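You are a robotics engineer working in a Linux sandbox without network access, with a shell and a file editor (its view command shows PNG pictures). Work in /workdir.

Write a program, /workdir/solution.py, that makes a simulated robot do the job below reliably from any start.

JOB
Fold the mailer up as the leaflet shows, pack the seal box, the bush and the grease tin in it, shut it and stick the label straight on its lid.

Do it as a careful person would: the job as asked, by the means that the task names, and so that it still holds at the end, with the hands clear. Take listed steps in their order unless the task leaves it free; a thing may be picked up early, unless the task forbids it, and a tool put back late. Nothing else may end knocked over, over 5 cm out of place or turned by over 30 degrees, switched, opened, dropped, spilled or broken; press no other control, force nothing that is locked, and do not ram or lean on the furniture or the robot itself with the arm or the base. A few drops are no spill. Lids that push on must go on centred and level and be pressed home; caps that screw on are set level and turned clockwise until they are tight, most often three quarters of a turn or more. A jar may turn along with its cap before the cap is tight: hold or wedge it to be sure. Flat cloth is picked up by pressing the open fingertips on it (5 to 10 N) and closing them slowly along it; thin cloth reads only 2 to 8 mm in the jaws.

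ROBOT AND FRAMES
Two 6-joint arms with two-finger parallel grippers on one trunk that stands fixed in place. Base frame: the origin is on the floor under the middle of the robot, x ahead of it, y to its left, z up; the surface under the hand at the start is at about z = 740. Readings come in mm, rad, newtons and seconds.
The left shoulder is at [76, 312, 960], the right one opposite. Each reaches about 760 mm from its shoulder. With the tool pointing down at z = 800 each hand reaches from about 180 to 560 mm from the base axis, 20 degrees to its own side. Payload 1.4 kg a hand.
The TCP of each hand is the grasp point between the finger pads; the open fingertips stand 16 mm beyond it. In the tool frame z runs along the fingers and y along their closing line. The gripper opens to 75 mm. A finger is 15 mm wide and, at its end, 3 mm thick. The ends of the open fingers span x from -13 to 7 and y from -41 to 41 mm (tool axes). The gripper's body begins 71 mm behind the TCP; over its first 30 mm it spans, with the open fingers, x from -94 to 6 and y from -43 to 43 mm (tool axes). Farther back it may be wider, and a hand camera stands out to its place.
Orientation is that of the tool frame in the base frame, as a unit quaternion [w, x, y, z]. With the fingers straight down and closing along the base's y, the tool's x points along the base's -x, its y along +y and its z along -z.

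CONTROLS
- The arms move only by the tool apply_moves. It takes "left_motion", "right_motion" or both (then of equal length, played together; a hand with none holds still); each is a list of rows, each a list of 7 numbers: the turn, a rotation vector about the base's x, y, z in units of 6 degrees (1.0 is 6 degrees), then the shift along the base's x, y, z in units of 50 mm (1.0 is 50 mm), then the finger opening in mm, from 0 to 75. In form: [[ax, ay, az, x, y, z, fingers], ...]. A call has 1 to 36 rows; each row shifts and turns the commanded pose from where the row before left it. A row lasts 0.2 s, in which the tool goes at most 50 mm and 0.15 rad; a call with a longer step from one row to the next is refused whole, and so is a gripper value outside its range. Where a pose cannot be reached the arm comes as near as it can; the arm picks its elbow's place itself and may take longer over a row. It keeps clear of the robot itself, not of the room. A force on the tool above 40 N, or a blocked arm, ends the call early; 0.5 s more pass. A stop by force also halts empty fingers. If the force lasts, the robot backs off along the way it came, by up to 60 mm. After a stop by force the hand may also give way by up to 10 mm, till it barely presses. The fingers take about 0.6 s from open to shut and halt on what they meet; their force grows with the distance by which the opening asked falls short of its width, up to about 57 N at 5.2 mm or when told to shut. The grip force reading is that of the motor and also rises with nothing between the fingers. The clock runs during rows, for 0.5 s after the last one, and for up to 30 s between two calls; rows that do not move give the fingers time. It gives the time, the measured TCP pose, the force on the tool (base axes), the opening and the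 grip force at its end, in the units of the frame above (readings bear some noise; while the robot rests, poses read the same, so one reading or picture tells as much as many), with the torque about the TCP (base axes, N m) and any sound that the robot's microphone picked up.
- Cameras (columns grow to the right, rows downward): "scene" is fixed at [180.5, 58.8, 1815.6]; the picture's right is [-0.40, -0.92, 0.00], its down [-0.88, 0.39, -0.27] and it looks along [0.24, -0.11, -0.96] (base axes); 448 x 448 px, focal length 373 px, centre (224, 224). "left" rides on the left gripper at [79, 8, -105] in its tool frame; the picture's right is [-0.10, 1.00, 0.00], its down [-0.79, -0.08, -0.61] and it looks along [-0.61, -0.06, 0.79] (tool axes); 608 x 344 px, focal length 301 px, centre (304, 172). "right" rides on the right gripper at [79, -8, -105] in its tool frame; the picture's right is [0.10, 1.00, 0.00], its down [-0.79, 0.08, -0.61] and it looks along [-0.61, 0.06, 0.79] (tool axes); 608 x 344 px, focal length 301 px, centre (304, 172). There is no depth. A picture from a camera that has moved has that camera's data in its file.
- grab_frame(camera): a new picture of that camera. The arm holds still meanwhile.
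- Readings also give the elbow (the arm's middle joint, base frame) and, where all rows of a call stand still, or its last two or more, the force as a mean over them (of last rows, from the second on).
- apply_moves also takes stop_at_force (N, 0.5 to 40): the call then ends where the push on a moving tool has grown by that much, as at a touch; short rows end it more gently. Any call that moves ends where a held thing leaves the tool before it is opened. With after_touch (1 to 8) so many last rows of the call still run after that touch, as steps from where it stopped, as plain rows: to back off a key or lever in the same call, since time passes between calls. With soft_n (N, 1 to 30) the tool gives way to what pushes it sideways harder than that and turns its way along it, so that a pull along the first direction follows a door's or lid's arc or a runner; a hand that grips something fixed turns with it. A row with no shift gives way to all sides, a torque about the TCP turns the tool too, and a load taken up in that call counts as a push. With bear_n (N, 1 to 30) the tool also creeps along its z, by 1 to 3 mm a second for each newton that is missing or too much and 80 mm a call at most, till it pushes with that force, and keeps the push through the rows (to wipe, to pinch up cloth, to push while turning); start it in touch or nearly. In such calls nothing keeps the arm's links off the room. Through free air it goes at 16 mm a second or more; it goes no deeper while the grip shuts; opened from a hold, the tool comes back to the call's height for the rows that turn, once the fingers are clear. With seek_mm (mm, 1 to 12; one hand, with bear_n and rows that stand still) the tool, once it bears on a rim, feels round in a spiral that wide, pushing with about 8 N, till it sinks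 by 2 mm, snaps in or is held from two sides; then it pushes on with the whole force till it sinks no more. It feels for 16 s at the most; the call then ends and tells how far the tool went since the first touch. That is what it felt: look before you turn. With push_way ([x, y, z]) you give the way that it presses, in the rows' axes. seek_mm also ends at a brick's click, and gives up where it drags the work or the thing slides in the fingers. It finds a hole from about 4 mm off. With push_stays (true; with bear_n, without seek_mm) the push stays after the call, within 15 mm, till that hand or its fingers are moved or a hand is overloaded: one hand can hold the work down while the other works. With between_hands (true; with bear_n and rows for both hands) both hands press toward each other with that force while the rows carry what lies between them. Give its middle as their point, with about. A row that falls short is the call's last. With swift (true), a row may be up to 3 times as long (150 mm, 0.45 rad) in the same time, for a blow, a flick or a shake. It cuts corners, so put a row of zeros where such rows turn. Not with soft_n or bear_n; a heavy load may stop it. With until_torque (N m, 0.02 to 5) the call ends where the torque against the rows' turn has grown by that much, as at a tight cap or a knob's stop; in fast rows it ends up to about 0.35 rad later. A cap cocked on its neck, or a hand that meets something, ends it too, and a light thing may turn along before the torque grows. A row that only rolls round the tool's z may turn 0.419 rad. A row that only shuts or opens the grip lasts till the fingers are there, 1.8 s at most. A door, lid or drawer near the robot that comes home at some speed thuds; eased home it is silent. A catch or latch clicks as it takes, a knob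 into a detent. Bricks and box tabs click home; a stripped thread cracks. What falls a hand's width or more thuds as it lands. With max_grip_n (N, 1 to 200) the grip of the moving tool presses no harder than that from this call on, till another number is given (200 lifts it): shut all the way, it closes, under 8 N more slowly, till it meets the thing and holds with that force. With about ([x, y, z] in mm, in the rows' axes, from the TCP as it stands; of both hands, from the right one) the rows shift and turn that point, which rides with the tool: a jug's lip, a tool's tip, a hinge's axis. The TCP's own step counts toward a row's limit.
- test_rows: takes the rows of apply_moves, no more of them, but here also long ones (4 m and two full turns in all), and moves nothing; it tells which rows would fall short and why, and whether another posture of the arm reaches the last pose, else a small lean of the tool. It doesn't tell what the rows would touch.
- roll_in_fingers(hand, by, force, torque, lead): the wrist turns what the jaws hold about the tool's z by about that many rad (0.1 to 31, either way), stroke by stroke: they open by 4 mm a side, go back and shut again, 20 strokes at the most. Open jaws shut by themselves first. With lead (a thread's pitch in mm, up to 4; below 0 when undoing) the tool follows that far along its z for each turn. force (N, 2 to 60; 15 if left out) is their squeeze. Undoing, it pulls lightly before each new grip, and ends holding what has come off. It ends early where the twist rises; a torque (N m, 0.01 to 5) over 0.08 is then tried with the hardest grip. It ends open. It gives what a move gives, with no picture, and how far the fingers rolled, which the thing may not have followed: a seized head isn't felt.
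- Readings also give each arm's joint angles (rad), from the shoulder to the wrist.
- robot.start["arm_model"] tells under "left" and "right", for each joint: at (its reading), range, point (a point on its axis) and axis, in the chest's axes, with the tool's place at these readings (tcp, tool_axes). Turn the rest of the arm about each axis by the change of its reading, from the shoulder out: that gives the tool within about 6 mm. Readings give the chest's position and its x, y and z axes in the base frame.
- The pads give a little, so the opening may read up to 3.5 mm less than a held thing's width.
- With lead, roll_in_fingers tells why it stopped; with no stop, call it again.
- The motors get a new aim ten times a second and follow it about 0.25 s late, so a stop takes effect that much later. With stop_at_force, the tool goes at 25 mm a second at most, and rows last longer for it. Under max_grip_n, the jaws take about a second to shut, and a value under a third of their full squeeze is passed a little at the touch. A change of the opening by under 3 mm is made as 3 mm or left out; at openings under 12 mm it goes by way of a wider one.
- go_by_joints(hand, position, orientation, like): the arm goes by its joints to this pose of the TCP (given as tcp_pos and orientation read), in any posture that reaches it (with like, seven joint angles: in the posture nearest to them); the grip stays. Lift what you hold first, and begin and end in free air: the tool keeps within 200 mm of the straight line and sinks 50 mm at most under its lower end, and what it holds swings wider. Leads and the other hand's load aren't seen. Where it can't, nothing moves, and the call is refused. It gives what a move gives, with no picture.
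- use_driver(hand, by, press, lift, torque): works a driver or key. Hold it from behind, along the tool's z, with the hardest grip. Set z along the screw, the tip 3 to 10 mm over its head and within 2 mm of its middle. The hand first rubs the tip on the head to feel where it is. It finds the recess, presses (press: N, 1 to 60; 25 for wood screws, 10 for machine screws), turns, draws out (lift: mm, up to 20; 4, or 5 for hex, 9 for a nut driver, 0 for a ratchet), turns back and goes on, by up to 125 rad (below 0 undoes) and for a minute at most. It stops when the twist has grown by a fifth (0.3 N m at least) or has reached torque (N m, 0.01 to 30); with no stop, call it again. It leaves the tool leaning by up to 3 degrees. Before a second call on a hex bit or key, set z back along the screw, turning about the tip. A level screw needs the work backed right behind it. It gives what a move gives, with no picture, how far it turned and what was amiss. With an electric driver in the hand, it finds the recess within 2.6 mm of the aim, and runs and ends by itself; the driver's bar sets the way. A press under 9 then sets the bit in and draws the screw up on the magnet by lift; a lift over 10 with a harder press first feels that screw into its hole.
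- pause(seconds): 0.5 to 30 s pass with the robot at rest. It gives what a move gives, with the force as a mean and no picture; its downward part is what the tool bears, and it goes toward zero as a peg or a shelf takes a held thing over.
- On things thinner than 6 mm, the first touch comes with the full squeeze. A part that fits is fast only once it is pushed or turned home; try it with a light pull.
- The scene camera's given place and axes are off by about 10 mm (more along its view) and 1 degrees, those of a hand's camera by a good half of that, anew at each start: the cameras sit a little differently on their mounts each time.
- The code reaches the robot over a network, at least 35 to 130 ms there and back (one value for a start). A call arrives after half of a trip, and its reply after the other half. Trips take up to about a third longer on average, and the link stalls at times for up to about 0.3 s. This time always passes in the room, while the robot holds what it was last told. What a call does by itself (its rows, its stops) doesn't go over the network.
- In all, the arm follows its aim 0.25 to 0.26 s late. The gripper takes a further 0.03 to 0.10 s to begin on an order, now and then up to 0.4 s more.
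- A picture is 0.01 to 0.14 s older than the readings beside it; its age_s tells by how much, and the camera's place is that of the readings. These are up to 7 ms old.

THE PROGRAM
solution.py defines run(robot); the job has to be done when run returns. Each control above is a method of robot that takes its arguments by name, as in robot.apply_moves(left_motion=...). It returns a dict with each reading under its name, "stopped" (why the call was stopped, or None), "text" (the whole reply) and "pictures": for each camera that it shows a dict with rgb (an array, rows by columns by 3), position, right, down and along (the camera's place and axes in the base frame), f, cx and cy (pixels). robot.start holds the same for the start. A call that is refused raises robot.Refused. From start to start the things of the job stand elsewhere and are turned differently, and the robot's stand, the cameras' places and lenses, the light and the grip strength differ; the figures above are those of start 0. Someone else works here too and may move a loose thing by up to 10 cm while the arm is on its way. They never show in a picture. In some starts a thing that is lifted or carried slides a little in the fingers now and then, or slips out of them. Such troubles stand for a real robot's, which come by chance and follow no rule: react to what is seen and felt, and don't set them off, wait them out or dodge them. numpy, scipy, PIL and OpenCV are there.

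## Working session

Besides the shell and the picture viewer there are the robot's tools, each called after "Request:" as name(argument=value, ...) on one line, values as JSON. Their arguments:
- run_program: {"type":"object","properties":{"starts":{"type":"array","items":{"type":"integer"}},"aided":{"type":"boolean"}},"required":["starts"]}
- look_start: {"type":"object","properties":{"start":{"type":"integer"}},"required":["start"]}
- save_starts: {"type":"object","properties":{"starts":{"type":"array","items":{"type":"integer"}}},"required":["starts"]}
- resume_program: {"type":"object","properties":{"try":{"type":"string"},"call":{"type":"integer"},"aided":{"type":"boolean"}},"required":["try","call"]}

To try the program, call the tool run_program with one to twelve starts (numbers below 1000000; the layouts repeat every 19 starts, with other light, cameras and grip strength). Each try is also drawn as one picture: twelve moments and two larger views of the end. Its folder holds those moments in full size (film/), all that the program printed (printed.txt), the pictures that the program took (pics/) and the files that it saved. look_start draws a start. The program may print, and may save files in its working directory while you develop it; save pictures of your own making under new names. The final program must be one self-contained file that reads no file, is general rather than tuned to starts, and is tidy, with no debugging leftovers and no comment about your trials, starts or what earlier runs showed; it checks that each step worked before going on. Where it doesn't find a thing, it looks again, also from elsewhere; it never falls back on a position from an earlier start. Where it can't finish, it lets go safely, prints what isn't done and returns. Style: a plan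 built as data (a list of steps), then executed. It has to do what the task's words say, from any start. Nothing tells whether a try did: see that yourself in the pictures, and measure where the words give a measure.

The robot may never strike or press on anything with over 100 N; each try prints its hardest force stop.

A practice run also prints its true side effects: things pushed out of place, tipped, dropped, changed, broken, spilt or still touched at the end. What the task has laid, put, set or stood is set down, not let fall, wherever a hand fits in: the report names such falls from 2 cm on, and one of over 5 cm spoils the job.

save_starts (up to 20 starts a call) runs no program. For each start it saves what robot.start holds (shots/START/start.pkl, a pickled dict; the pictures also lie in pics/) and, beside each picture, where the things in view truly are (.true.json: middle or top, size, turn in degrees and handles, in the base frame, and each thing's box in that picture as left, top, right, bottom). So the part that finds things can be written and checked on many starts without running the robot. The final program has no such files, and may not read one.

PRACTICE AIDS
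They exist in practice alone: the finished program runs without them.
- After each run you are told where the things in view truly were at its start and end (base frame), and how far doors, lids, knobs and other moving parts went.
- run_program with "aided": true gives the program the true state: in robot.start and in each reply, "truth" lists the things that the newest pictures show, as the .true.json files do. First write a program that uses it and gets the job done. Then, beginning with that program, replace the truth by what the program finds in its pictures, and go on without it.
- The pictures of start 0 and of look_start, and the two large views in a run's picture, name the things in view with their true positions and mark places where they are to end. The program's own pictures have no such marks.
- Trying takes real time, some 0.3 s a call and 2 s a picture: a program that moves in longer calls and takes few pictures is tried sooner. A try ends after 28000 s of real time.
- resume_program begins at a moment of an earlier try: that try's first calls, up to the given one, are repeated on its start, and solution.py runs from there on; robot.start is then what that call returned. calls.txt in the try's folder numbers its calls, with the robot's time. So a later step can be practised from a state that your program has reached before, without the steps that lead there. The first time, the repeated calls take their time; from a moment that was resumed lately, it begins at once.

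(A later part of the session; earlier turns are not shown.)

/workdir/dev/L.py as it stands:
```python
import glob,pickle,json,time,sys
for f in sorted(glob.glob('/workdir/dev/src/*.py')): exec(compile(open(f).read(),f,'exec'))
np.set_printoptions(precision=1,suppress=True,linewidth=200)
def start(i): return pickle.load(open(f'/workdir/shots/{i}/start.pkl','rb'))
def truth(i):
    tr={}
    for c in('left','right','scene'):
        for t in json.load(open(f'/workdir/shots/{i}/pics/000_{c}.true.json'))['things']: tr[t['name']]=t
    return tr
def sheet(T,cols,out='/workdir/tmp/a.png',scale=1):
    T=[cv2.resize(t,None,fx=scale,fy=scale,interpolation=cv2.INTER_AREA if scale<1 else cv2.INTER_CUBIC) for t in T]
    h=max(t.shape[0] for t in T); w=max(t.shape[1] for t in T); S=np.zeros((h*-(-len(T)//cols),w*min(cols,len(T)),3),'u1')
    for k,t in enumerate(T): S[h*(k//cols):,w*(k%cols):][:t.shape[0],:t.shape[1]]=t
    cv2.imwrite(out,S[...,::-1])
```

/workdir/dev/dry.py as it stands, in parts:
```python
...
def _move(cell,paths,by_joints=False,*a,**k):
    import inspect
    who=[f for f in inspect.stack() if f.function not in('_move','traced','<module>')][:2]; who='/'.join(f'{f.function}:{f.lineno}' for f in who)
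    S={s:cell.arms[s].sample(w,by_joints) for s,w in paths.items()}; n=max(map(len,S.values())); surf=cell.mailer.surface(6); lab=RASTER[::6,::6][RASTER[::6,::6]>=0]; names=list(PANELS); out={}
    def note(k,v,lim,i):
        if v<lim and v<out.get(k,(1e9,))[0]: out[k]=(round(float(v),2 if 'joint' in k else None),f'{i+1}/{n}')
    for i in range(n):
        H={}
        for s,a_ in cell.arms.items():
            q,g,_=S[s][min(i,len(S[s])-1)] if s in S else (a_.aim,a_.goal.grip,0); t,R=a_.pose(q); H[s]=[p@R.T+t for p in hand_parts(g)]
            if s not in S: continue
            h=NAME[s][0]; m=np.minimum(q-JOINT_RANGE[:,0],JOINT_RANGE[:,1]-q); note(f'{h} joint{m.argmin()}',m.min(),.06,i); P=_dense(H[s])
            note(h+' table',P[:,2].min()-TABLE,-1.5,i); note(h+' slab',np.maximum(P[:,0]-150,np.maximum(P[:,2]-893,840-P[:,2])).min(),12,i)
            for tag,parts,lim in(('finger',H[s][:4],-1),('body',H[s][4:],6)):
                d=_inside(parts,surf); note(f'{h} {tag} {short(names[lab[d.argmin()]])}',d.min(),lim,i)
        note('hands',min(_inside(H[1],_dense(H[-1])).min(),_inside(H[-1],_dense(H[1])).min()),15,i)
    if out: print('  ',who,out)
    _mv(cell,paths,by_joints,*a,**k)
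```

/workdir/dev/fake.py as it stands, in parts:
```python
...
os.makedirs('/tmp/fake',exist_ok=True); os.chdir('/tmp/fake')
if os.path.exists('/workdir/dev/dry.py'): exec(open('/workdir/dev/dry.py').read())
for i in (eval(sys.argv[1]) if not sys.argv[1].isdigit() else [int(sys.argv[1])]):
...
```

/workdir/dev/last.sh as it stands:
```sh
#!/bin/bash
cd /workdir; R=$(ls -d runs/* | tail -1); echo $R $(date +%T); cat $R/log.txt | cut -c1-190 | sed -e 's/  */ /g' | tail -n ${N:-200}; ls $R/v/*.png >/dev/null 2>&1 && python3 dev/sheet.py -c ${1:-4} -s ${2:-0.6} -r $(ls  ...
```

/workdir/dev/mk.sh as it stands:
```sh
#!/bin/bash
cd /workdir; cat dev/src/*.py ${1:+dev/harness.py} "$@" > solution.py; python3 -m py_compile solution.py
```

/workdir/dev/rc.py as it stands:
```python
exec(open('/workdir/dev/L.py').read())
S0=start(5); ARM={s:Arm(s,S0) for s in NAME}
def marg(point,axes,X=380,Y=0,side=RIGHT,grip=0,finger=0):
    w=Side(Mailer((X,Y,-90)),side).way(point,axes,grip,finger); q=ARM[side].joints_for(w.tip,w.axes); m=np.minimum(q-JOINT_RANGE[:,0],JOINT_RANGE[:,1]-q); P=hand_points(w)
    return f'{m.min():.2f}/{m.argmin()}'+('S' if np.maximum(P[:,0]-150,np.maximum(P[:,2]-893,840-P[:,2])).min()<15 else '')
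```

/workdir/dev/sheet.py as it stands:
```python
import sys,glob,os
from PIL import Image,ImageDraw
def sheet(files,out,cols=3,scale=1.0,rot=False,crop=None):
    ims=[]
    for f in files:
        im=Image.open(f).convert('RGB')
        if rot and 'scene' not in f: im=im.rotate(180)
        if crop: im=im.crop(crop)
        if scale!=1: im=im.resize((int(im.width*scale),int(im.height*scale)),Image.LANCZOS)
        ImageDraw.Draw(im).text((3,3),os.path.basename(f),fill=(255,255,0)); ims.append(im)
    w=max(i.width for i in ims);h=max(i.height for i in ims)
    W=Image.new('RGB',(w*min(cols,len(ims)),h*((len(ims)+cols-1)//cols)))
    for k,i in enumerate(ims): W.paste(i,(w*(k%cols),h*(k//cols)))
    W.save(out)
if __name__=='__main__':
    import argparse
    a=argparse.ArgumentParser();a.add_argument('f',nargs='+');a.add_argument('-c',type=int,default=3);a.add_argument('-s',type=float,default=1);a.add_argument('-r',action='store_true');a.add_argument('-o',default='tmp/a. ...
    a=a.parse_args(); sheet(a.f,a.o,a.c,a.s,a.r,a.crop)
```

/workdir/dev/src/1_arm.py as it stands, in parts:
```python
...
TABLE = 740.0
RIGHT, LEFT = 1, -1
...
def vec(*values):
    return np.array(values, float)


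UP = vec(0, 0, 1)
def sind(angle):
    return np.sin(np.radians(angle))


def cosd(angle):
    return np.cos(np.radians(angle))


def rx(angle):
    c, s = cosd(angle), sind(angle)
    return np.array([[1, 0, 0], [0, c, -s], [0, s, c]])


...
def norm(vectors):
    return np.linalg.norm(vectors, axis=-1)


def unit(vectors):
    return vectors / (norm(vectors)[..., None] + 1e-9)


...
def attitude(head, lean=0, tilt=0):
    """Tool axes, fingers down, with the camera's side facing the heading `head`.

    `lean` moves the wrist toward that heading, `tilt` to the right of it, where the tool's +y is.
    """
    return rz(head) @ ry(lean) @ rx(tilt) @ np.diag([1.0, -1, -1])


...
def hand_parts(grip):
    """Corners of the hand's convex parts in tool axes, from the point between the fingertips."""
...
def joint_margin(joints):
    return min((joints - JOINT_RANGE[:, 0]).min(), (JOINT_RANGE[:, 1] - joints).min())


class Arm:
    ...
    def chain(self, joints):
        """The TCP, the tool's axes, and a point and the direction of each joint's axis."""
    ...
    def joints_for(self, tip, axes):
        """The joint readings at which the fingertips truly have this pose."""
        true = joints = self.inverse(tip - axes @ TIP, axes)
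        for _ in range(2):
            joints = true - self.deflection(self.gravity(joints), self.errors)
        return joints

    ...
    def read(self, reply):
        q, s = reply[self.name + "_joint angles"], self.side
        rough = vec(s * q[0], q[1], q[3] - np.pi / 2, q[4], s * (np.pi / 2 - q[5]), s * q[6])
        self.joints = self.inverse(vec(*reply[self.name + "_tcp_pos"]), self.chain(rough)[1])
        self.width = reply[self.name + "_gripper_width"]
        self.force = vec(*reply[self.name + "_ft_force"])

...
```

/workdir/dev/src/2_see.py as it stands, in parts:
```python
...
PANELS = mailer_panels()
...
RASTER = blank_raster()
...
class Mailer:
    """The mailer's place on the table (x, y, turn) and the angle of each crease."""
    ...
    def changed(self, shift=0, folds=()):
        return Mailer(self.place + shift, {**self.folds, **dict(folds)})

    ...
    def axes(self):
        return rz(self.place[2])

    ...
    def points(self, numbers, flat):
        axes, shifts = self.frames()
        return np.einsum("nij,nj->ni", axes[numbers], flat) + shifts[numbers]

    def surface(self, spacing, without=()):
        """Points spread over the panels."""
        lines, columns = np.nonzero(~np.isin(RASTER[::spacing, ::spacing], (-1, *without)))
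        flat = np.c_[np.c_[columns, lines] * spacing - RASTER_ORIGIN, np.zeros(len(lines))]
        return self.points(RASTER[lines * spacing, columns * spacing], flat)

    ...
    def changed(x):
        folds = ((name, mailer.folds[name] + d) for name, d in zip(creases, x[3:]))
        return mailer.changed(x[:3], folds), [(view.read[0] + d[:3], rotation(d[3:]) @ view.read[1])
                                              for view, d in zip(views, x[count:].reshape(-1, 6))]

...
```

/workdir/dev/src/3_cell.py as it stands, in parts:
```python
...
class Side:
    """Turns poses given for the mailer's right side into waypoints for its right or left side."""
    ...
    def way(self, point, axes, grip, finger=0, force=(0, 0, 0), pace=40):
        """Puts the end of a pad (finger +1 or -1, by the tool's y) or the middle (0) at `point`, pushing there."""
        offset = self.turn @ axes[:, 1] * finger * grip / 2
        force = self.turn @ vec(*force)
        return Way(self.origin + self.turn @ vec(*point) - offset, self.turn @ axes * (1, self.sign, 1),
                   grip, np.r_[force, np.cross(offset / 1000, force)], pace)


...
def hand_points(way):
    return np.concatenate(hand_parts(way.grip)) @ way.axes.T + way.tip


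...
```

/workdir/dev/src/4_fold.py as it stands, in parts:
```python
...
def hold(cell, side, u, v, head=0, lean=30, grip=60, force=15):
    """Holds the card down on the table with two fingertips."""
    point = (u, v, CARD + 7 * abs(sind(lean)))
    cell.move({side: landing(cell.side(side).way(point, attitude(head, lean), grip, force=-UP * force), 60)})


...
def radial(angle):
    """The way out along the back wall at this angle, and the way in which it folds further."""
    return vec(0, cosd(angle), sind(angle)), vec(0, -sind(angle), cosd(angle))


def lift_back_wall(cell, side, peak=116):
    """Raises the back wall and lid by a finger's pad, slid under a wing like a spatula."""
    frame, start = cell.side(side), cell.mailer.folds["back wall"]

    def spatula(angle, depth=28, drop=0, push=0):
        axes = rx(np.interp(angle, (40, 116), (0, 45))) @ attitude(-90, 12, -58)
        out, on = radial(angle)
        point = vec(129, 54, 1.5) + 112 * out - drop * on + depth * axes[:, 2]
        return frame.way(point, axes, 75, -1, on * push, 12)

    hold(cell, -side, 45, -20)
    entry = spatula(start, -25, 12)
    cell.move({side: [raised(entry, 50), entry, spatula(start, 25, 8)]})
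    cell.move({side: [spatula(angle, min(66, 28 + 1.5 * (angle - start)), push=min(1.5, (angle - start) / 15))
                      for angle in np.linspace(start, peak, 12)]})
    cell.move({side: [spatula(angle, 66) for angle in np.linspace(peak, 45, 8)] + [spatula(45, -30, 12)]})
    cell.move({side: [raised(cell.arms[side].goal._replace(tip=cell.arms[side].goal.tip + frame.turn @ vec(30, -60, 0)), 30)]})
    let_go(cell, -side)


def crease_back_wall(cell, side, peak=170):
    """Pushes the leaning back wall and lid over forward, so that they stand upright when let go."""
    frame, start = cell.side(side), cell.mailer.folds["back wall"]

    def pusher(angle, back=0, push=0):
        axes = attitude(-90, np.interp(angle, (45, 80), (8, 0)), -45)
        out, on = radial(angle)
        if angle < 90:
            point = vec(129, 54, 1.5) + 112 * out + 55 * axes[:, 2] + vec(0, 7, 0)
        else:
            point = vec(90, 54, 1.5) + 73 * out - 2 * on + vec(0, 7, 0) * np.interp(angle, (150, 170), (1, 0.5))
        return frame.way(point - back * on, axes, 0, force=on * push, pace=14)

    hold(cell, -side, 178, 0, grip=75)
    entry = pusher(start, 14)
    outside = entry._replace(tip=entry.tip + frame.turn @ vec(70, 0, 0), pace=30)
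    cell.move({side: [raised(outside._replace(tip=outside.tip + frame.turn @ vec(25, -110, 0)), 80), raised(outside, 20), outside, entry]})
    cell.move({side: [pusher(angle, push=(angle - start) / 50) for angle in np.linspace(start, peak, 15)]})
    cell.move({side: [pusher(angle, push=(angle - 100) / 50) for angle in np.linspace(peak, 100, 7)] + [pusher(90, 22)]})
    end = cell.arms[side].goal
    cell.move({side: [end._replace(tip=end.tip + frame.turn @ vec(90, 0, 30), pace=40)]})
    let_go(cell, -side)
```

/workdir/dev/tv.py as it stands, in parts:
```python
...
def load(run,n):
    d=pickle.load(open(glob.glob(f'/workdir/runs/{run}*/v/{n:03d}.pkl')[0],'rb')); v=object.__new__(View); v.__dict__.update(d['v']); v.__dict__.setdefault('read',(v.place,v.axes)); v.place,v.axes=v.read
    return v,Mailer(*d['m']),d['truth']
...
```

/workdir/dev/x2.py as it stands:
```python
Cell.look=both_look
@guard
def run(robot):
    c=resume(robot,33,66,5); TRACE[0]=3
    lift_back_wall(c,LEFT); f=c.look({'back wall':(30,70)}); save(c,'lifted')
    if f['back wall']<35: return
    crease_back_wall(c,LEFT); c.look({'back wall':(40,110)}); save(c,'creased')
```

```bash
cd /workdir; cat >> dev/rc.py <<'E'
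from scipy.spatial import ConvexHull
def short(n): return ''.join(w[0] for w in n.split())
PN=['f+t','f+r','f-t','f-r','body','wrist','cam']
def clear(point,axes,grip=0,finger=0,folds={},lim=8,side=RIGHT):
    m=Mailer((380,0,-90)).changed(folds=folds); w=Side(m,side).way(point,axes,grip,finger); P=m.surface(3); lab=RASTER[::3,::3][RASTER[::3,::3]>=0]; out=[]
    for n,part in zip(PN,hand_parts(grip)):
        part=part@w.axes.T+w.tip; E=ConvexHull(part).equations; d=(P@E[:,:3].T+E[:,3]).max(1)-1.3
        for k in set(lab[d<lim]): out.append(f'{n}:{short(list(PANELS)[k])} {d[lab==k].min():.0f}')
        if part[:,2].min()-TABLE<lim: out.append(f'{n}:T {part[:,2].min()-TABLE:.0f}')
    return ', '.join(out)
E
python3 - <<'E'
exec(open('/workdir/dev/rc.py').read())
for th,dep in((12,28),(25,40),(40,50),(60,50),(80,50),(95,50)):
    cmd=th+np.interp(th,(12,40),(0,10)); A=rx(max(0,cmd-45))@attitude(-90,12,-58); out,on=radial(cmd); p=vec(129,54,1.5)+112*out+dep*A[:,2]
    print(th,[marg(p,A,X,Y,RIGHT,75,-1) for X,Y in((400,30),(360,0),(300,-40),(330,70))],clear(p,A,75,-1,{'back wall':th,'right lid wing':np.interp(th,(12,40),(0,28))}))
for th in(40,55,70,90,110,140,170):
    A=attitude(-90,np.interp(th,(45,85),(14,0)),-50); out,on=radial(th)
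    p=vec(129,54,1.5)+130*out+80*A[:,2]+vec(0,7,0) if th<90 else vec(68,54,1.5)+80*out-2*on+vec(0,7,0)
    print(th,p,[marg(p,A,X,Y) for X,Y in((400,30),(360,0),(300,-40),(330,70))],clear(p,A,0,0,{'back wall':th},5))
E
```

```text
12 ['0.57/4', '0.56/4', '0.53/4', '0.63/4'] f-t:rlw -0, f-t:T 6, f-r:rlw -1
25 ['0.59/4', '0.57/4', '0.54/4', '0.64/4'] f-t:rlw 2, f-r:rlw -0
40 ['0.62/4', '0.59/4', '0.56/4', '0.69/4'] f-t:l 6, f-t:rlw 2, f-r:rlw 2
60 ['0.70/4', '0.67/4', '0.60/4', '0.83/4'] f-t:l 6, f-t:rlw 2, f-r:rlw 2
80 ['0.65/3', '0.54/2', '0.27/2', '0.47/3'] f-t:l 6, f-t:rlw 2, f-r:rlw 2
95 ['0.18/3', '0.05/3', '-0.19/3', '0.00/3'] f-t:l 6, f-t:rlw 2, f-r:rlw 2
40 [ 67.7 173.   35.2] ['0.63/2', '0.72/4', '0.70/4', '0.80/4'] f+r:rlw -11, f-r:rlw 0, body:rlw 3
55 [ 67.7 144.9  57.4] ['0.73/4', '0.72/4', '0.69/4', '0.79/4'] f+r:rlw -9, f-r:rlw -0, body:rlw 2
70 [ 67.7 110.2  72.5] ['0.72/4', '0.70/4', '0.68/4', '0.77/4'] f+r:rlw -6, f-r:rlw -1, body:rlw 2
90 [68.  63.  81.5] ['0.70/4', '0.69/4', '0.67/4', '0.75/4'] f+t:l 1, f+t:rlw 1, f+r:l 4, f+r:rlw 1, f-t:l 1, f-t:rlw 1, f-r:rlw 1, body:rlw 3
110 [68.  35.5 77.4] ['0.71/4', '0.69/4', '0.67/4', '0.76/4'] f+t:l 1, f+t:rlw 3, f-t:l -0, f-t:rlw 2, f-r:rlw 3
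140 [68.   1.  54.5] ['0.71/4', '0.70/4', '0.68/4', '0.78/4'] f+t:l 1, f-t:l -0, f-t:rlw 3
170 [ 68.  -17.4  17.4] ['0.72/4', '0.70/4', '0.62/2', '0.80/4'] f+t:l 0, f-t:bw 5, f-t:l -1, f-t:rlw 3
```

```bash
cd /workdir; python3 - <<'E'
exec(open('/workdir/dev/rc.py').read())
for th,cmd,roll,dep in((70,85,27,66),(88,104,41,66),(70,82,30,50),(92,104,45,50),(92,104,45,45)):
    A=rx(roll)@attitude(-90,12,-58); out,on=radial(cmd); p=vec(129,54,1.5)+112*out+dep*A[:,2]
    print(th,[marg(p,A,X,Y,RIGHT,75,-1) for X,Y in((400,30),(360,0),(300,-40),(330,70))],clear(p,A,75,-1,{'back wall':th,'right lid wing':28},12))
print(clear((45,-20,6),attitude(0,30),60,0,{'back wall':92},40))
E
python3 dev/sheet.py -c 4 -s 0.7 runs/035_start5/film/* 2>/dev/null; ls runs/035_start5/film | head -20
```

```text
70 ['0.75/4', '0.71/4', '0.53/2', '0.77/2'] f-t:l -3, f-t:rlw -5, f-r:rlw -5
88 ['0.66/3', '0.51/2', '0.23/2', '0.48/3'] f-t:l -2, f-t:rlw -5, f-r:rlw -7
70 ['0.74/4', '0.69/4', '0.50/2', '0.72/2'] f-t:l 6, f-t:rlw -1, f-r:rlw -1
92 ['0.57/3', '0.43/2', '0.16/2', '0.39/3'] f-t:l 6, f-t:rlw -2, f-r:rlw -2
92 ['0.57/3', '0.42/2', '0.15/2', '0.39/3'] f-t:l 9, f-t:rlw -2, f-r:rlw -2
f+t:f 0, f+t:fw 0, f+t:rfe 32, f+t:row 35, f+t:T 2, f+r:f 17, f+r:fw 17, f+r:rfe 32, f+r:row 35, f+r:T 25, f-t:f 0, f-t:bw 27, f-t:l 26, f-t:rbe 27, f-t:rlw 38, f-t:row 35, f-t:T 2, f-r:f 17, f-r:bw 21, f-r:l 10, f-r:tf 24, f-r:rbe 19, f-r:rlw 11, f-r:row 35, f-r:T 25, body:bw 28, body:l 24, body:tf 23, body:rbe 28, body:rlw 24, wrist:l 31, wrist:tf 29, wrist:rlw 31, cam:riw 40
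00_113s.png
01_115s.png
02_123s.png
03_123s.png
04_130s.png
05_138s.png
06_144s.png
07_153s.png
08_164s.png
09_164s.png
10_172s.png
11_172s.png
```

```bash
cd /workdir; python3 - <<'E'
exec(open('dev/L.py').read())
T=[cv2.imread(f)[...,::-1] for f in sorted(glob.glob('runs/035_start5/film/*'))]; print(T[0].shape)
sheet([T[k] for k in(3,4,7,8)],2,scale=1)
E
```

```text
(400, 640, 3)
```

View /workdir/tmp/a.png

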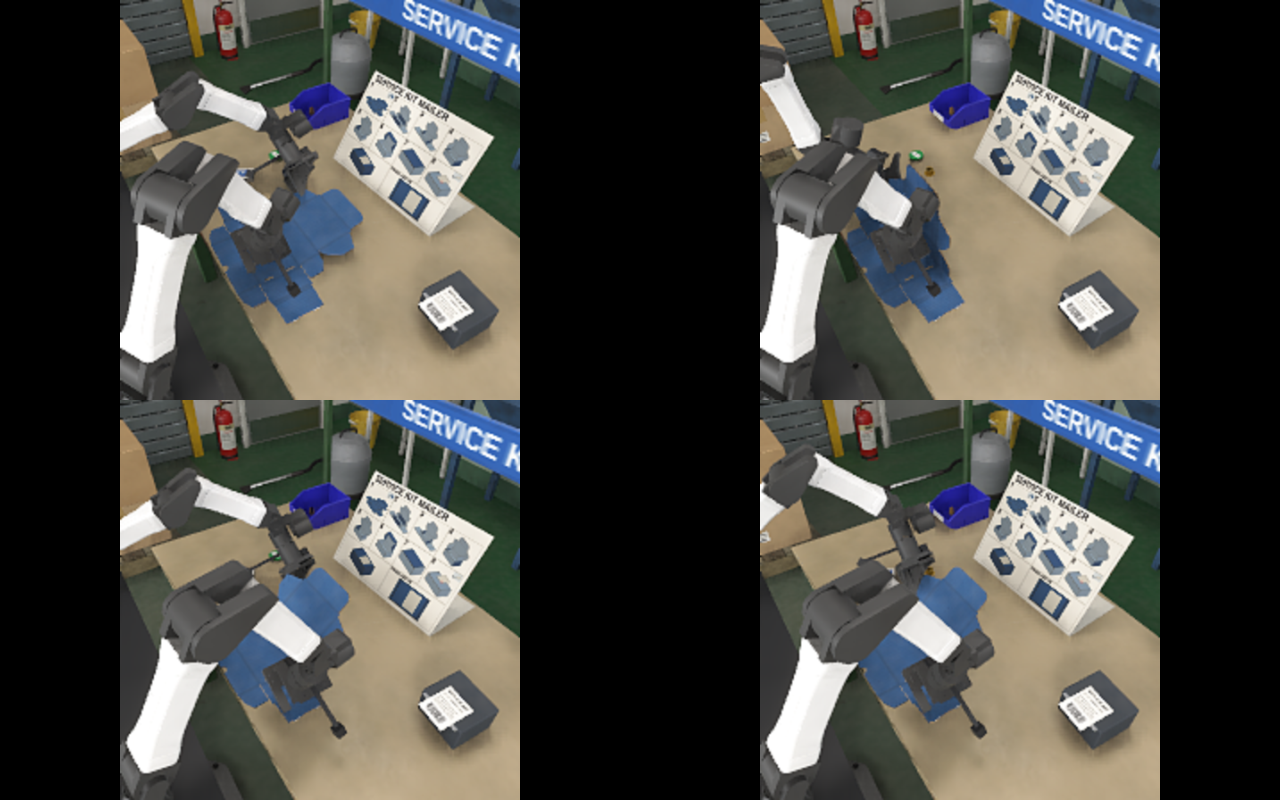

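```bash
cd /workdir; python3 - <<'E'
p='dev/src/4_fold.py'; s=open(p).read()
s=s.replace("peak=116","peak=108").replace("np.interp(angle, (40, 116), (0, 45))","np.interp(angle, (45, 108), (0, 45))").replace("min(66, 28 + 1.5","min(56, 28 + 1.5").replace("spatula(angle, 66)","spatula(angle, 56)")
s=s.replace("hold(cell, -side, 45, -20)","hold(cell, -side, 64, -24, lean=35, grip=50, force=18)")
a=s.index("        axes = attitude(-90, np.interp(angle, (45, 80), (8, 0)), -45)"); b=s.index("        return frame.way(point - back * on")
s=s[:a]+'''        axes = attitude(-90, np.interp(angle, (45, 85), (14, 0)), -50)
        out, on = radial(angle)
        if angle < 90:
            point = vec(129, 61 + 17 * cosd(angle), 1.5) + 135 * out + 84 * axes[:, 2]
        else:
            point = vec(65, 61, 1.5) + 81 * out - 2 * on
'''+s[b:]
s=s.replace("frame.turn @ vec(70, 0, 0), pace=30)","frame.turn @ vec(95, -10, 10), pace=30)").replace("frame.turn @ vec(90, 0, 30), pace=40","frame.turn @ vec(110, 0, 30), pace=40")
open(p,'w').write(s)
p='dev/dry.py'; s=open(p).read()
s=s.replace("H[s]=[p@R.T+t for p in hand_parts(g)]","H[s]=[p@R.T+t for p in hand_parts(g)]+links(a_,q)")
s=s.replace("_HP={}",'''def tube(a,b,r):
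    d=unit(b-a); x=unit(np.cross(d,(.3,.5,.8))); y=np.cross(d,x); return np.array([e+r*(x*cosd(k)+y*sind(k)) for e in(a,b) for k in range(0,360,60)])
def links(arm,q):
    _,R,P,D=arm.chain(q); o=D[4]*np.sign(D[4]@(P[4]-P[2])+1e-9) if 0 else D[4]
    return [tube(P[4]-30*o,P[4]+78*o,33),tube(P[3],P[4],36),tube(P[2]+(P[3]-P[2])*.2,P[3],36)]''')
open(p,'w').write(s)
E
python3 - <<'E'
exec(open('/workdir/dev/rc.py').read())
a=ARM[1]; w=Side(Mailer((380,0,-90)),1).way((45,-20,6),attitude(0,30),60); q=a.joints_for(w.tip,w.axes); print(a.chain(q)[2:],)
E
dev/mk.sh dev/x2.py; python3 dev/fake.py 5 2>&1 | cut -c1-220 | grep -v "err \[" | grep -v ==
```

```text
(array([[  60. , -300. ,  960. ],
       [  76.6, -288.8,  960. ],
       [ 196.3, -208.2, 1181. ],
       [ 342.7, -109.7, 1000.8],
       [ 363.1,  -95.9,  931. ],
       [ 363.1,  -95.9,  931. ]]), array([[ 0. ,  0. ,  1. ],
       [-0.6,  0.8,  0. ],
       [-0.6,  0.8,  0. ],
       [-0.6,  0.8,  0. ],
       [ 0.8,  0.5,  0.3],
       [ 0. ,  0.5, -0.9]]))
-- 5
   lift_back_wall:877/run:1010 {'l finger llw': (-3, '2/23')}
   crease_back_wall:901/run:1012 {'l finger llw': (-10, '4/20')}
dry ok
```

Request:
resume_program(try="033_start5", call=66, aided=true)

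```text
start 5: the program ran to its end; ended at 172 s after 29 calls; force stops 0; side effects: none; picture: runs/036_start5/film.png
truly, at the start (base frame, mm): mailer middle [440.0, -51.0, 741.0], turned -91.0 degrees; seal box middle [476.0, 268.0, 748.0], turned -32.0 degrees; mailer inside top [444.0, -51.0, 743.0], turned -91.0 degrees; bush middle [608.0, 206.0, 749.0], turned 171.0 degrees; grease tin middle [608.0, 294.0, 749.0], turned -75.0 degrees; label middle [626.0, -426.0, 815.0], turned -94.0 degrees; mailer front wall middle [357.0, -50.0, 741.0], turned to 0.0 degrees (shut 90.0, open 0.0); mailer right front ear middle [357.0, -161.0, 741.0], turned to -0.0 degrees (shut 90.0, open 0.0); mailer left front ear middle [359.0, 61.0, 741.0], turned to -0.0 degrees (shut 90.0, open 0.0); mailer right outer wall middle [439.0, -171.0, 741.0], turned to -0.0 degrees (shut 90.0, open 0.0); mailer right wall top middle [438.0, -204.0, 741.0], turned to 0.0 degrees (shut 90.0, open 0.0); mailer left outer wall middle [441.0, 70.0, 741.0], turned to -0.0 degrees (shut 90.0, open 0.0); mailer right inner wall middle [438.0, -236.0, 741.0], turned to 0.0 degrees (shut 90.0, open 0.0); mailer left wall top middle [442.0, 103.0, 741.0], turned to 0.0 degrees (shut 90.0, open 0.0); mailer back wall middle [524.0, -51.0, 741.0], turned to -0.0 degrees (shut 90.0, open 0.0); mailer right back ear middle [521.0, -163.0, 741.0], turned to 0.0 degrees (shut 90.0, open 0.0)
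truly, at the end (base frame, mm): mailer middle [397.0, -28.0, 742.0], turned -91.0 degrees; seal box middle [476.0, 268.0, 748.0], turned -32.0 degrees; mailer inside top [401.0, -28.0, 743.0], turned -91.0 degrees; bush middle [608.0, 206.0, 749.0], turned 171.0 degrees; grease tin middle [608.0, 294.0, 749.0], turned -75.0 degrees; label middle [626.0, -426.0, 815.0], turned -94.0 degrees; mailer left lid wing middle [479.0, 71.0, 850.0], turned to 10.8 degrees (shut 90.0, open 0.0); mailer right lid wing middle [479.0, -131.0, 849.0], turned to 0.0 degrees (shut 90.0, open 0.0); mailer right front ear middle [313.0, -138.0, 742.0], turned to 0.3 degrees (shut 90.0, open 0.0); mailer left front ear middle [317.0, 85.0, 742.0], turned to 0.1 degrees (shut 90.0, open 0.0); mailer left wall top middle [400.0, 125.0, 742.0], turned to 0.0 degrees (shut 90.0, open 0.0); mailer right wall top middle [394.0, -181.0, 742.0], turned to -0.2 degrees (shut 90.0, open 0.0); mailer right outer wall middle [395.0, -149.0, 742.0], turned to 0.0 degrees (shut 90.0, open 0.0); mailer left outer wall middle [399.0, 92.0, 741.0], turned to 0.0 degrees (shut 90.0, open 0.0); mailer left inner wall middle [400.0, 158.0, 742.0], turned to -0.0 degrees (shut 90.0, open 0.0); mailer right inner wall middle [393.0, -214.0, 742.0], turned to 0.2 degrees (shut 90.0, open 0.0)
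truly, parts that move: mailer front wall turns from 90 (shut) to 0 (open) degrees: 0 at the start, 0 to 0 on the way, 0 at the end; mailer right front ear turns from 90 (shut) to 0 (open) degrees: -0 at the start, -0 to 0.4 on the way, 0.3 at the end; mailer left front ear turns from 90 (shut) to 0 (open) degrees: -0 at the start, -0 to 0.1 on the way, 0.1 at the end; mailer right outer wall turns from 90 (shut) to 0 (open) degrees: -0 at the start, -0.3 to -0 on the way, 0 at the end; mailer right wall top turns from 90 (shut) to 0 (open) degrees: 0 at the start, -0.2 to 0 on the way, -0.2 at the end; mailer left outer wall turns from 90 (shut) to 0 (open) degrees: -0 at the start, -0 to 0.1 on the way, 0 at the end; mailer right inner wall turns from 90 (shut) to 0 (open) degrees: 0 at the start, 0 to 0.3 on the way, 0.2 at the end; mailer left wall top turns from 90 (shut) to 0 (open) degrees: 0 at the start, 0 to 0 on the way, 0 at the end
```

```bash
cd /workdir; dev/last.sh 3 0.6 3
```

```text
runs/036_start5 22:31:54
 67 r err [ 3.8 -7.5 -5.5] rot [-0.8 -0.9 0.1] F [ 1.8 -0.5 23.7] w 51.9 {'bw': 12}
 69 l err [-4.6 1.1 -1.3] rot [-0.4 0.3 0.5] F [-2.1 5. -2.6] w 74.9 {'llw': 6}
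 70 l err [-2. 3. -2.9] rot [0.4 0.4 0.1] F [-0.3 5.5 -1. ] w 74.9 {'llw': 19, 'l': 4}
 71 l err [-1.5 4. -0.6] rot [0.9 0.2 0.3] F [-0.7 3.6 -2.7] w 74.9 {'llw': 25, 'l': 6}
 72 l err [-3.5 7.6 2.6] rot [2. 0.6 1.3] F [-0.8 2.8 1.3] w 74.9 {'llw': 25, 'l': 2, 'bw': 90}
 73 l err [-4.2 3.8 -1.8] rot [0.3 1.1 1.1] F [-0.7 -0.6 -0.1] w 74.9 {'llw': 23, 'l': 3}
 74 l err [-0.8 -1.4 -2.7] rot [0.1 0.5 0.1] F [-0.1 -2.7 0.1] w 74.9 {'llw': 16, 'l': 2}
 75 l err [ 1.8 -2.2 -1.8] rot [-0.4 -0.1 -0.7] F [ 1.3 -4. 0.1] w 74.9 {'llw': 11, 'bw': 40}
 81 pose [390.2 -28.2 -91.1] -truth [-6.8 -0.2 -0.1] {'bw': (40, 40), 'llw': (9, 11)}
== call 81 t=143 lifted
 82 r err [ 3.1 -1.2 -3.8] rot [-0.1 -0.7 -0.3] F [ 0.9 -0.9 19.5] w 74.5 {'bw': 40}
 84 l err [-1.1 1.7 2.6] rot [ 0.2 -0.4 -0. ] F [-0.2 2.8 0.2] w 0.0 {'llw': 11, 'bw': 54}
 85 l err [-1.2 1.2 -0.2] rot [ 0.1 -0.3 0. ] F [ 0.4 3.3 -1.6] w 0.0 {'llw': 11, 'l': 4, 'bw': 82}
 86 l err [ 0.2 3.3 -0.1] rot [ 0.8 -0.4 0.3] F [1.4 3.6 0.3] w 0.0 {'llw': 11, 'l': 4, 'bw': 109}
 87 l err [0.8 3.6 1.2] rot [ 0.4 -0.6 0.2] F [0.1 3. 1.9] w 0.0 {'llw': 11, 'lbe': -2, 'rbe': -2, 'l': 6, 'bw': 137}
 88 l err [ 6.3 22.3 25.4] rot [ 3.8 -3.9 0.3] F [-1.5 2.9 8.9] w 0.0 {'llw': 11, 'lbe': -8, 'rbe': -8, 'l': 9, 'bw': 141}
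 95 pose [389.8 -27.9 -91. ] -truth [-7.2 0.1 -0. ] {'bw': (73, 79), 'llw': (11, 11)}
== call 95 t=171 creased
```

```bash
cd /workdir; python3 dev/tv.py 036 93,94 "{'back wall':(40,110)}"; python3 - <<'E'
import pickle
d=pickle.load(open('/workdir/runs/036_start5/v/095.pkl','rb')); print({k[7:]:t['now'] for k,t in d['truth'].items() if 'now' in t})
E
```

```text
[-7.2  0.1 -0. ] {'bw': (73, -99), 'llw': (11, 11)} 0.95 1.3 [(array([0.1, 1.4, 0.4]), array([ 0.3, -0.1, -0.1])), (array([-0.1, -1.4,  0.6]), array([-0.3, -0.1,  0. ]))]
{'left lid wing': 10.8, 'right lid wing': 0.0, 'right front ear': 0.3, 'left front ear': 0.1, 'left wall top': 0.0, 'right wall top': -0.2, 'right outer wall': 0.0, 'left outer wall': 0.0, 'left inner wall': -0.0, 'right inner wall': 0.2}
```

View /workdir/tmp/a.png

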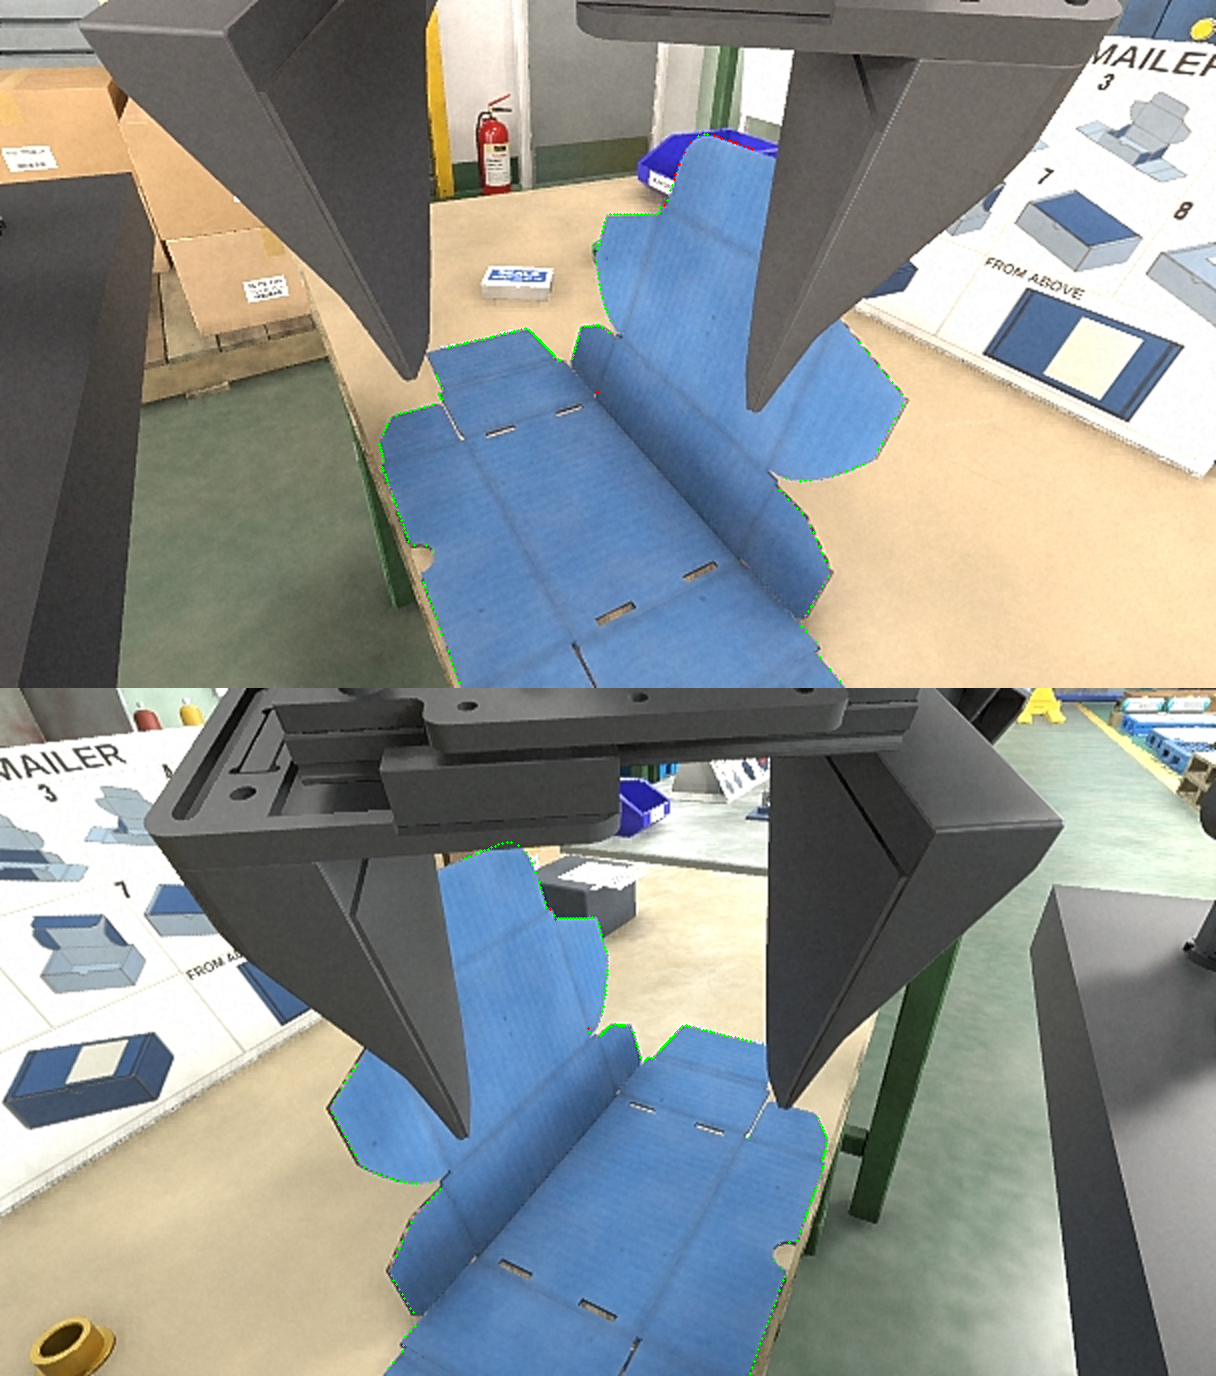

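```bash
cd /workdir; cat >> dev/rc.py <<'E'
_EQ={}
def eqs(g):
    if g not in _EQ: _EQ[g]=[np.unique(ConvexHull(p).equations.round(4),axis=0) for p in hand_parts(g)]
    return _EQ[g]
def seg(P,a,b):
    t=np.clip((P-a)@(b-a)/((b-a)@(b-a)),0,1); return norm(P-a-t[:,None]*(b-a))
PL=((400,30),(380,-30),(380,60))
def score(point,A,grip,finger,P,near=14,places=PL):
    """clearance (mm, by part) of everything but the finger's end, least joint margin, low extent in u"""
    tip=vec(*point)-A[:,1]*finger*grip/2; L=(P-tip)@A; far=norm(P-point); d=[]
    for n,E in zip(PN,eqs(grip)):
        x=(L@E[:,:3].T+E[:,3]).max(1)-1.3
        d.append(((x+np.maximum(0,(45-far)*.25))[far>near].min()*(2 if n[0]=='f' else 1),n))
    H=np.concatenate(hand_parts(grip))@A.T+tip; d.append((H[np.r_[norm(H-tip)>60]][:,2].min()-3,'T')); mm=9
    for X,Y in places:
        m=Mailer((X,Y,-90)); w=Side(m,RIGHT).way(tip,A,grip); q=ARM[1].joints_for(w.tip,w.axes); mm=min(mm,joint_margin(q)); W=hand_points(w); d.append((np.maximum(W[:,0]-150,np.maximum(W[:,2]-893,840-W[:,2])).min(),'slab'))
    _,_,J,D=ARM[1].chain(q); J=(J-m.origin)@m.axes; o=D[4]@m.axes
    d.append((min((seg(P,J[4],J[4]+50*o)-35).min(),(seg(P,J[3],J[4])-36).min(),(seg(P,J[2],J[3])-36).min()),'link'))
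    return min(d),mm,H[H[:,2]<85][:,0].max(initial=0)
def cloud(folds):
    m=Mailer((0,0,0)).changed(folds=folds); return m.surface(4)-UP*TABLE
def best(point,grip,finger,folds,heads=range(-150,61,15),leans=range(-20,46,10),tilts=range(-50,51,10),n=6,cap=16,ok=None):
    P=cloud(folds); R=[]
    for h,l,t in product(heads,leans,tilts):
        A=attitude(h,l,t)
        if A[2,2]>-.5 or (ok and not ok(A)): continue
        (c,w),m,u=score(point,A,grip,finger,P)
        if m>.12: R.append((min(c,cap)+10*min(m,.5)+10*-A[2,2],(h,l,t),round(c),w,round(m,2),round(u)))
    return [r[1:] for r in sorted(R,reverse=True)[:n]]
def at(folds,panel,u,v,h=0):
    m=Mailer((0,0,0)).changed(folds=folds); return m.points([list(PANELS).index(panel)],vec(u,v,h)[None])[0]-UP*TABLE
E
python3 - <<'E' 2>&1 | sed 's/np.float64//g'
exec(open('/workdir/dev/rc.py').read())
W={'back wall':73,'front wall':74}
for ph in(0,45,90,130,165):
    f={**W,'right back ear':ph}; p=at(f,'right back ear',127,76,-7); print(ph,p,best(p,0,0,f,n=7))
f={'back wall':73}; P=cloud(f)
for l,t in product((0,10,20),(-20,-25,-30)): print(l,t,score((50,-43,4),attitude(0,l,t),66,-1,P[P[:,2]>10]),end=' ')
E
```

```text
0 [127.   67.1  20.3] [((15, 20, 50), 17, 'f-t', (0.46), 276), ((15, 10, 50), 15, 'f-t', (0.49), 267), ((-60, 30, -50), 15, 'f+t', (0.55), 302), ((-60, 20, -50), 15, 'f+t', (0.45), 299), ((15, 30, 50), 15, 'f-t', (0.45), 290), ((15, 0, 40), 12, 'f-t', (0.64), 156), ((0, 20, 50), 14, 'f-t', (0.52), 250)]
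45 [120.3  38.3  29.1] [((-120, -20, -30), 16, 'f+t', (0.91), 263), ((-75, 30, -30), 17, 'f+t', (0.9), 249), ((-105, -10, -40), 16, 'f+t', (0.82), 254), ((-90, 20, -40), 19, 'f+t', (0.87), 212), ((-105, -20, -40), 18, 'f+t', (0.77), 256), ((-120, -20, -40), 16, 'f+t', (0.77), 271), ((-105, 20, -40), 16, 'f+t', (0.75), 201)]
90 [94.3 22.5 33.9] [((-150, -10, -20), 16, 'f+t', (0.46), 220), ((-105, 20, -20), 16, 'body', (0.85), 115), ((-120, 20, -20), 18, 'f+t', (0.81), 117), ((-135, 0, -30), 18, 'f+t', (0.73), 127), ((-150, -20, -20), 19, 'f+t', (0.48), 226), ((-135, 10, -30), 18, 'f+t', (0.7), 125), ((-135, -10, -30), 19, 'f+t', (0.72), 223)]
130 [67.1 27.  32.5] [((30, 0, 10), 19, 'f-t', (0.61), 79), ((30, 10, 10), 17, 'body', (0.56), 83), ((30, -10, 10), 19, 'f-t', (0.66), 76), ((30, 0, 20), 23, 'f-t', (0.62), 81), ((15, 0, 20), 18, 'f-t', (0.9), 78), ((30, 10, 20), 22, 'f-t', (0.59), 85), ((30, -10, 20), 23, 'f-t', (0.64), 78)]
165 [50.8 44.1 27.3] [((30, -10, 10), 16, 'body', (0.66), 59), ((30, 0, 20), 18, 'cam', (0.62), 65), ((15, 0, 20), 21, 'body', (0.9), 62), ((0, 0, 20), 24, 'f-t', (0.92), 58), ((30, -10, 20), 16, 'body', (0.64), 62), ((15, 10, 20), 17, 'body', (0.89), 65), ((15, -10, 20), 19, 'body', (0.9), 58)]
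0 -20 (((49.103931200575914), 'link'), (0.327951625554717), (57.0)) 0 -25 (((31.940147528773792), 'link'), (0.19071066618316923), (57.0)) 0 -30 (((15.053691839239754), 'link'), (0.02959469053345476), (57.0)) 10 -20 (((49.32508410171842), 'link'), (0.5309610667214826), (71.08995854257398)) 10 -25 (((31.88340022502861), 'link'), (0.3902288947424777), (70.58560079039631)) 10 -30 (((14.732940653647454), 'link'), (0.2376831442415721), (69.97703905778333)) 20 -20 (((47.9560895659379), 'link'), (0.6976600586538707), (180.65831376168393)) 20 -25 (((30.23795431320663), 'link'), (0.5474248364835576), (179.6370206094532)) 20 -30 (((12.909096075937619), 'link'), (0.38777188432043896), (178.32997102152896)) 
```

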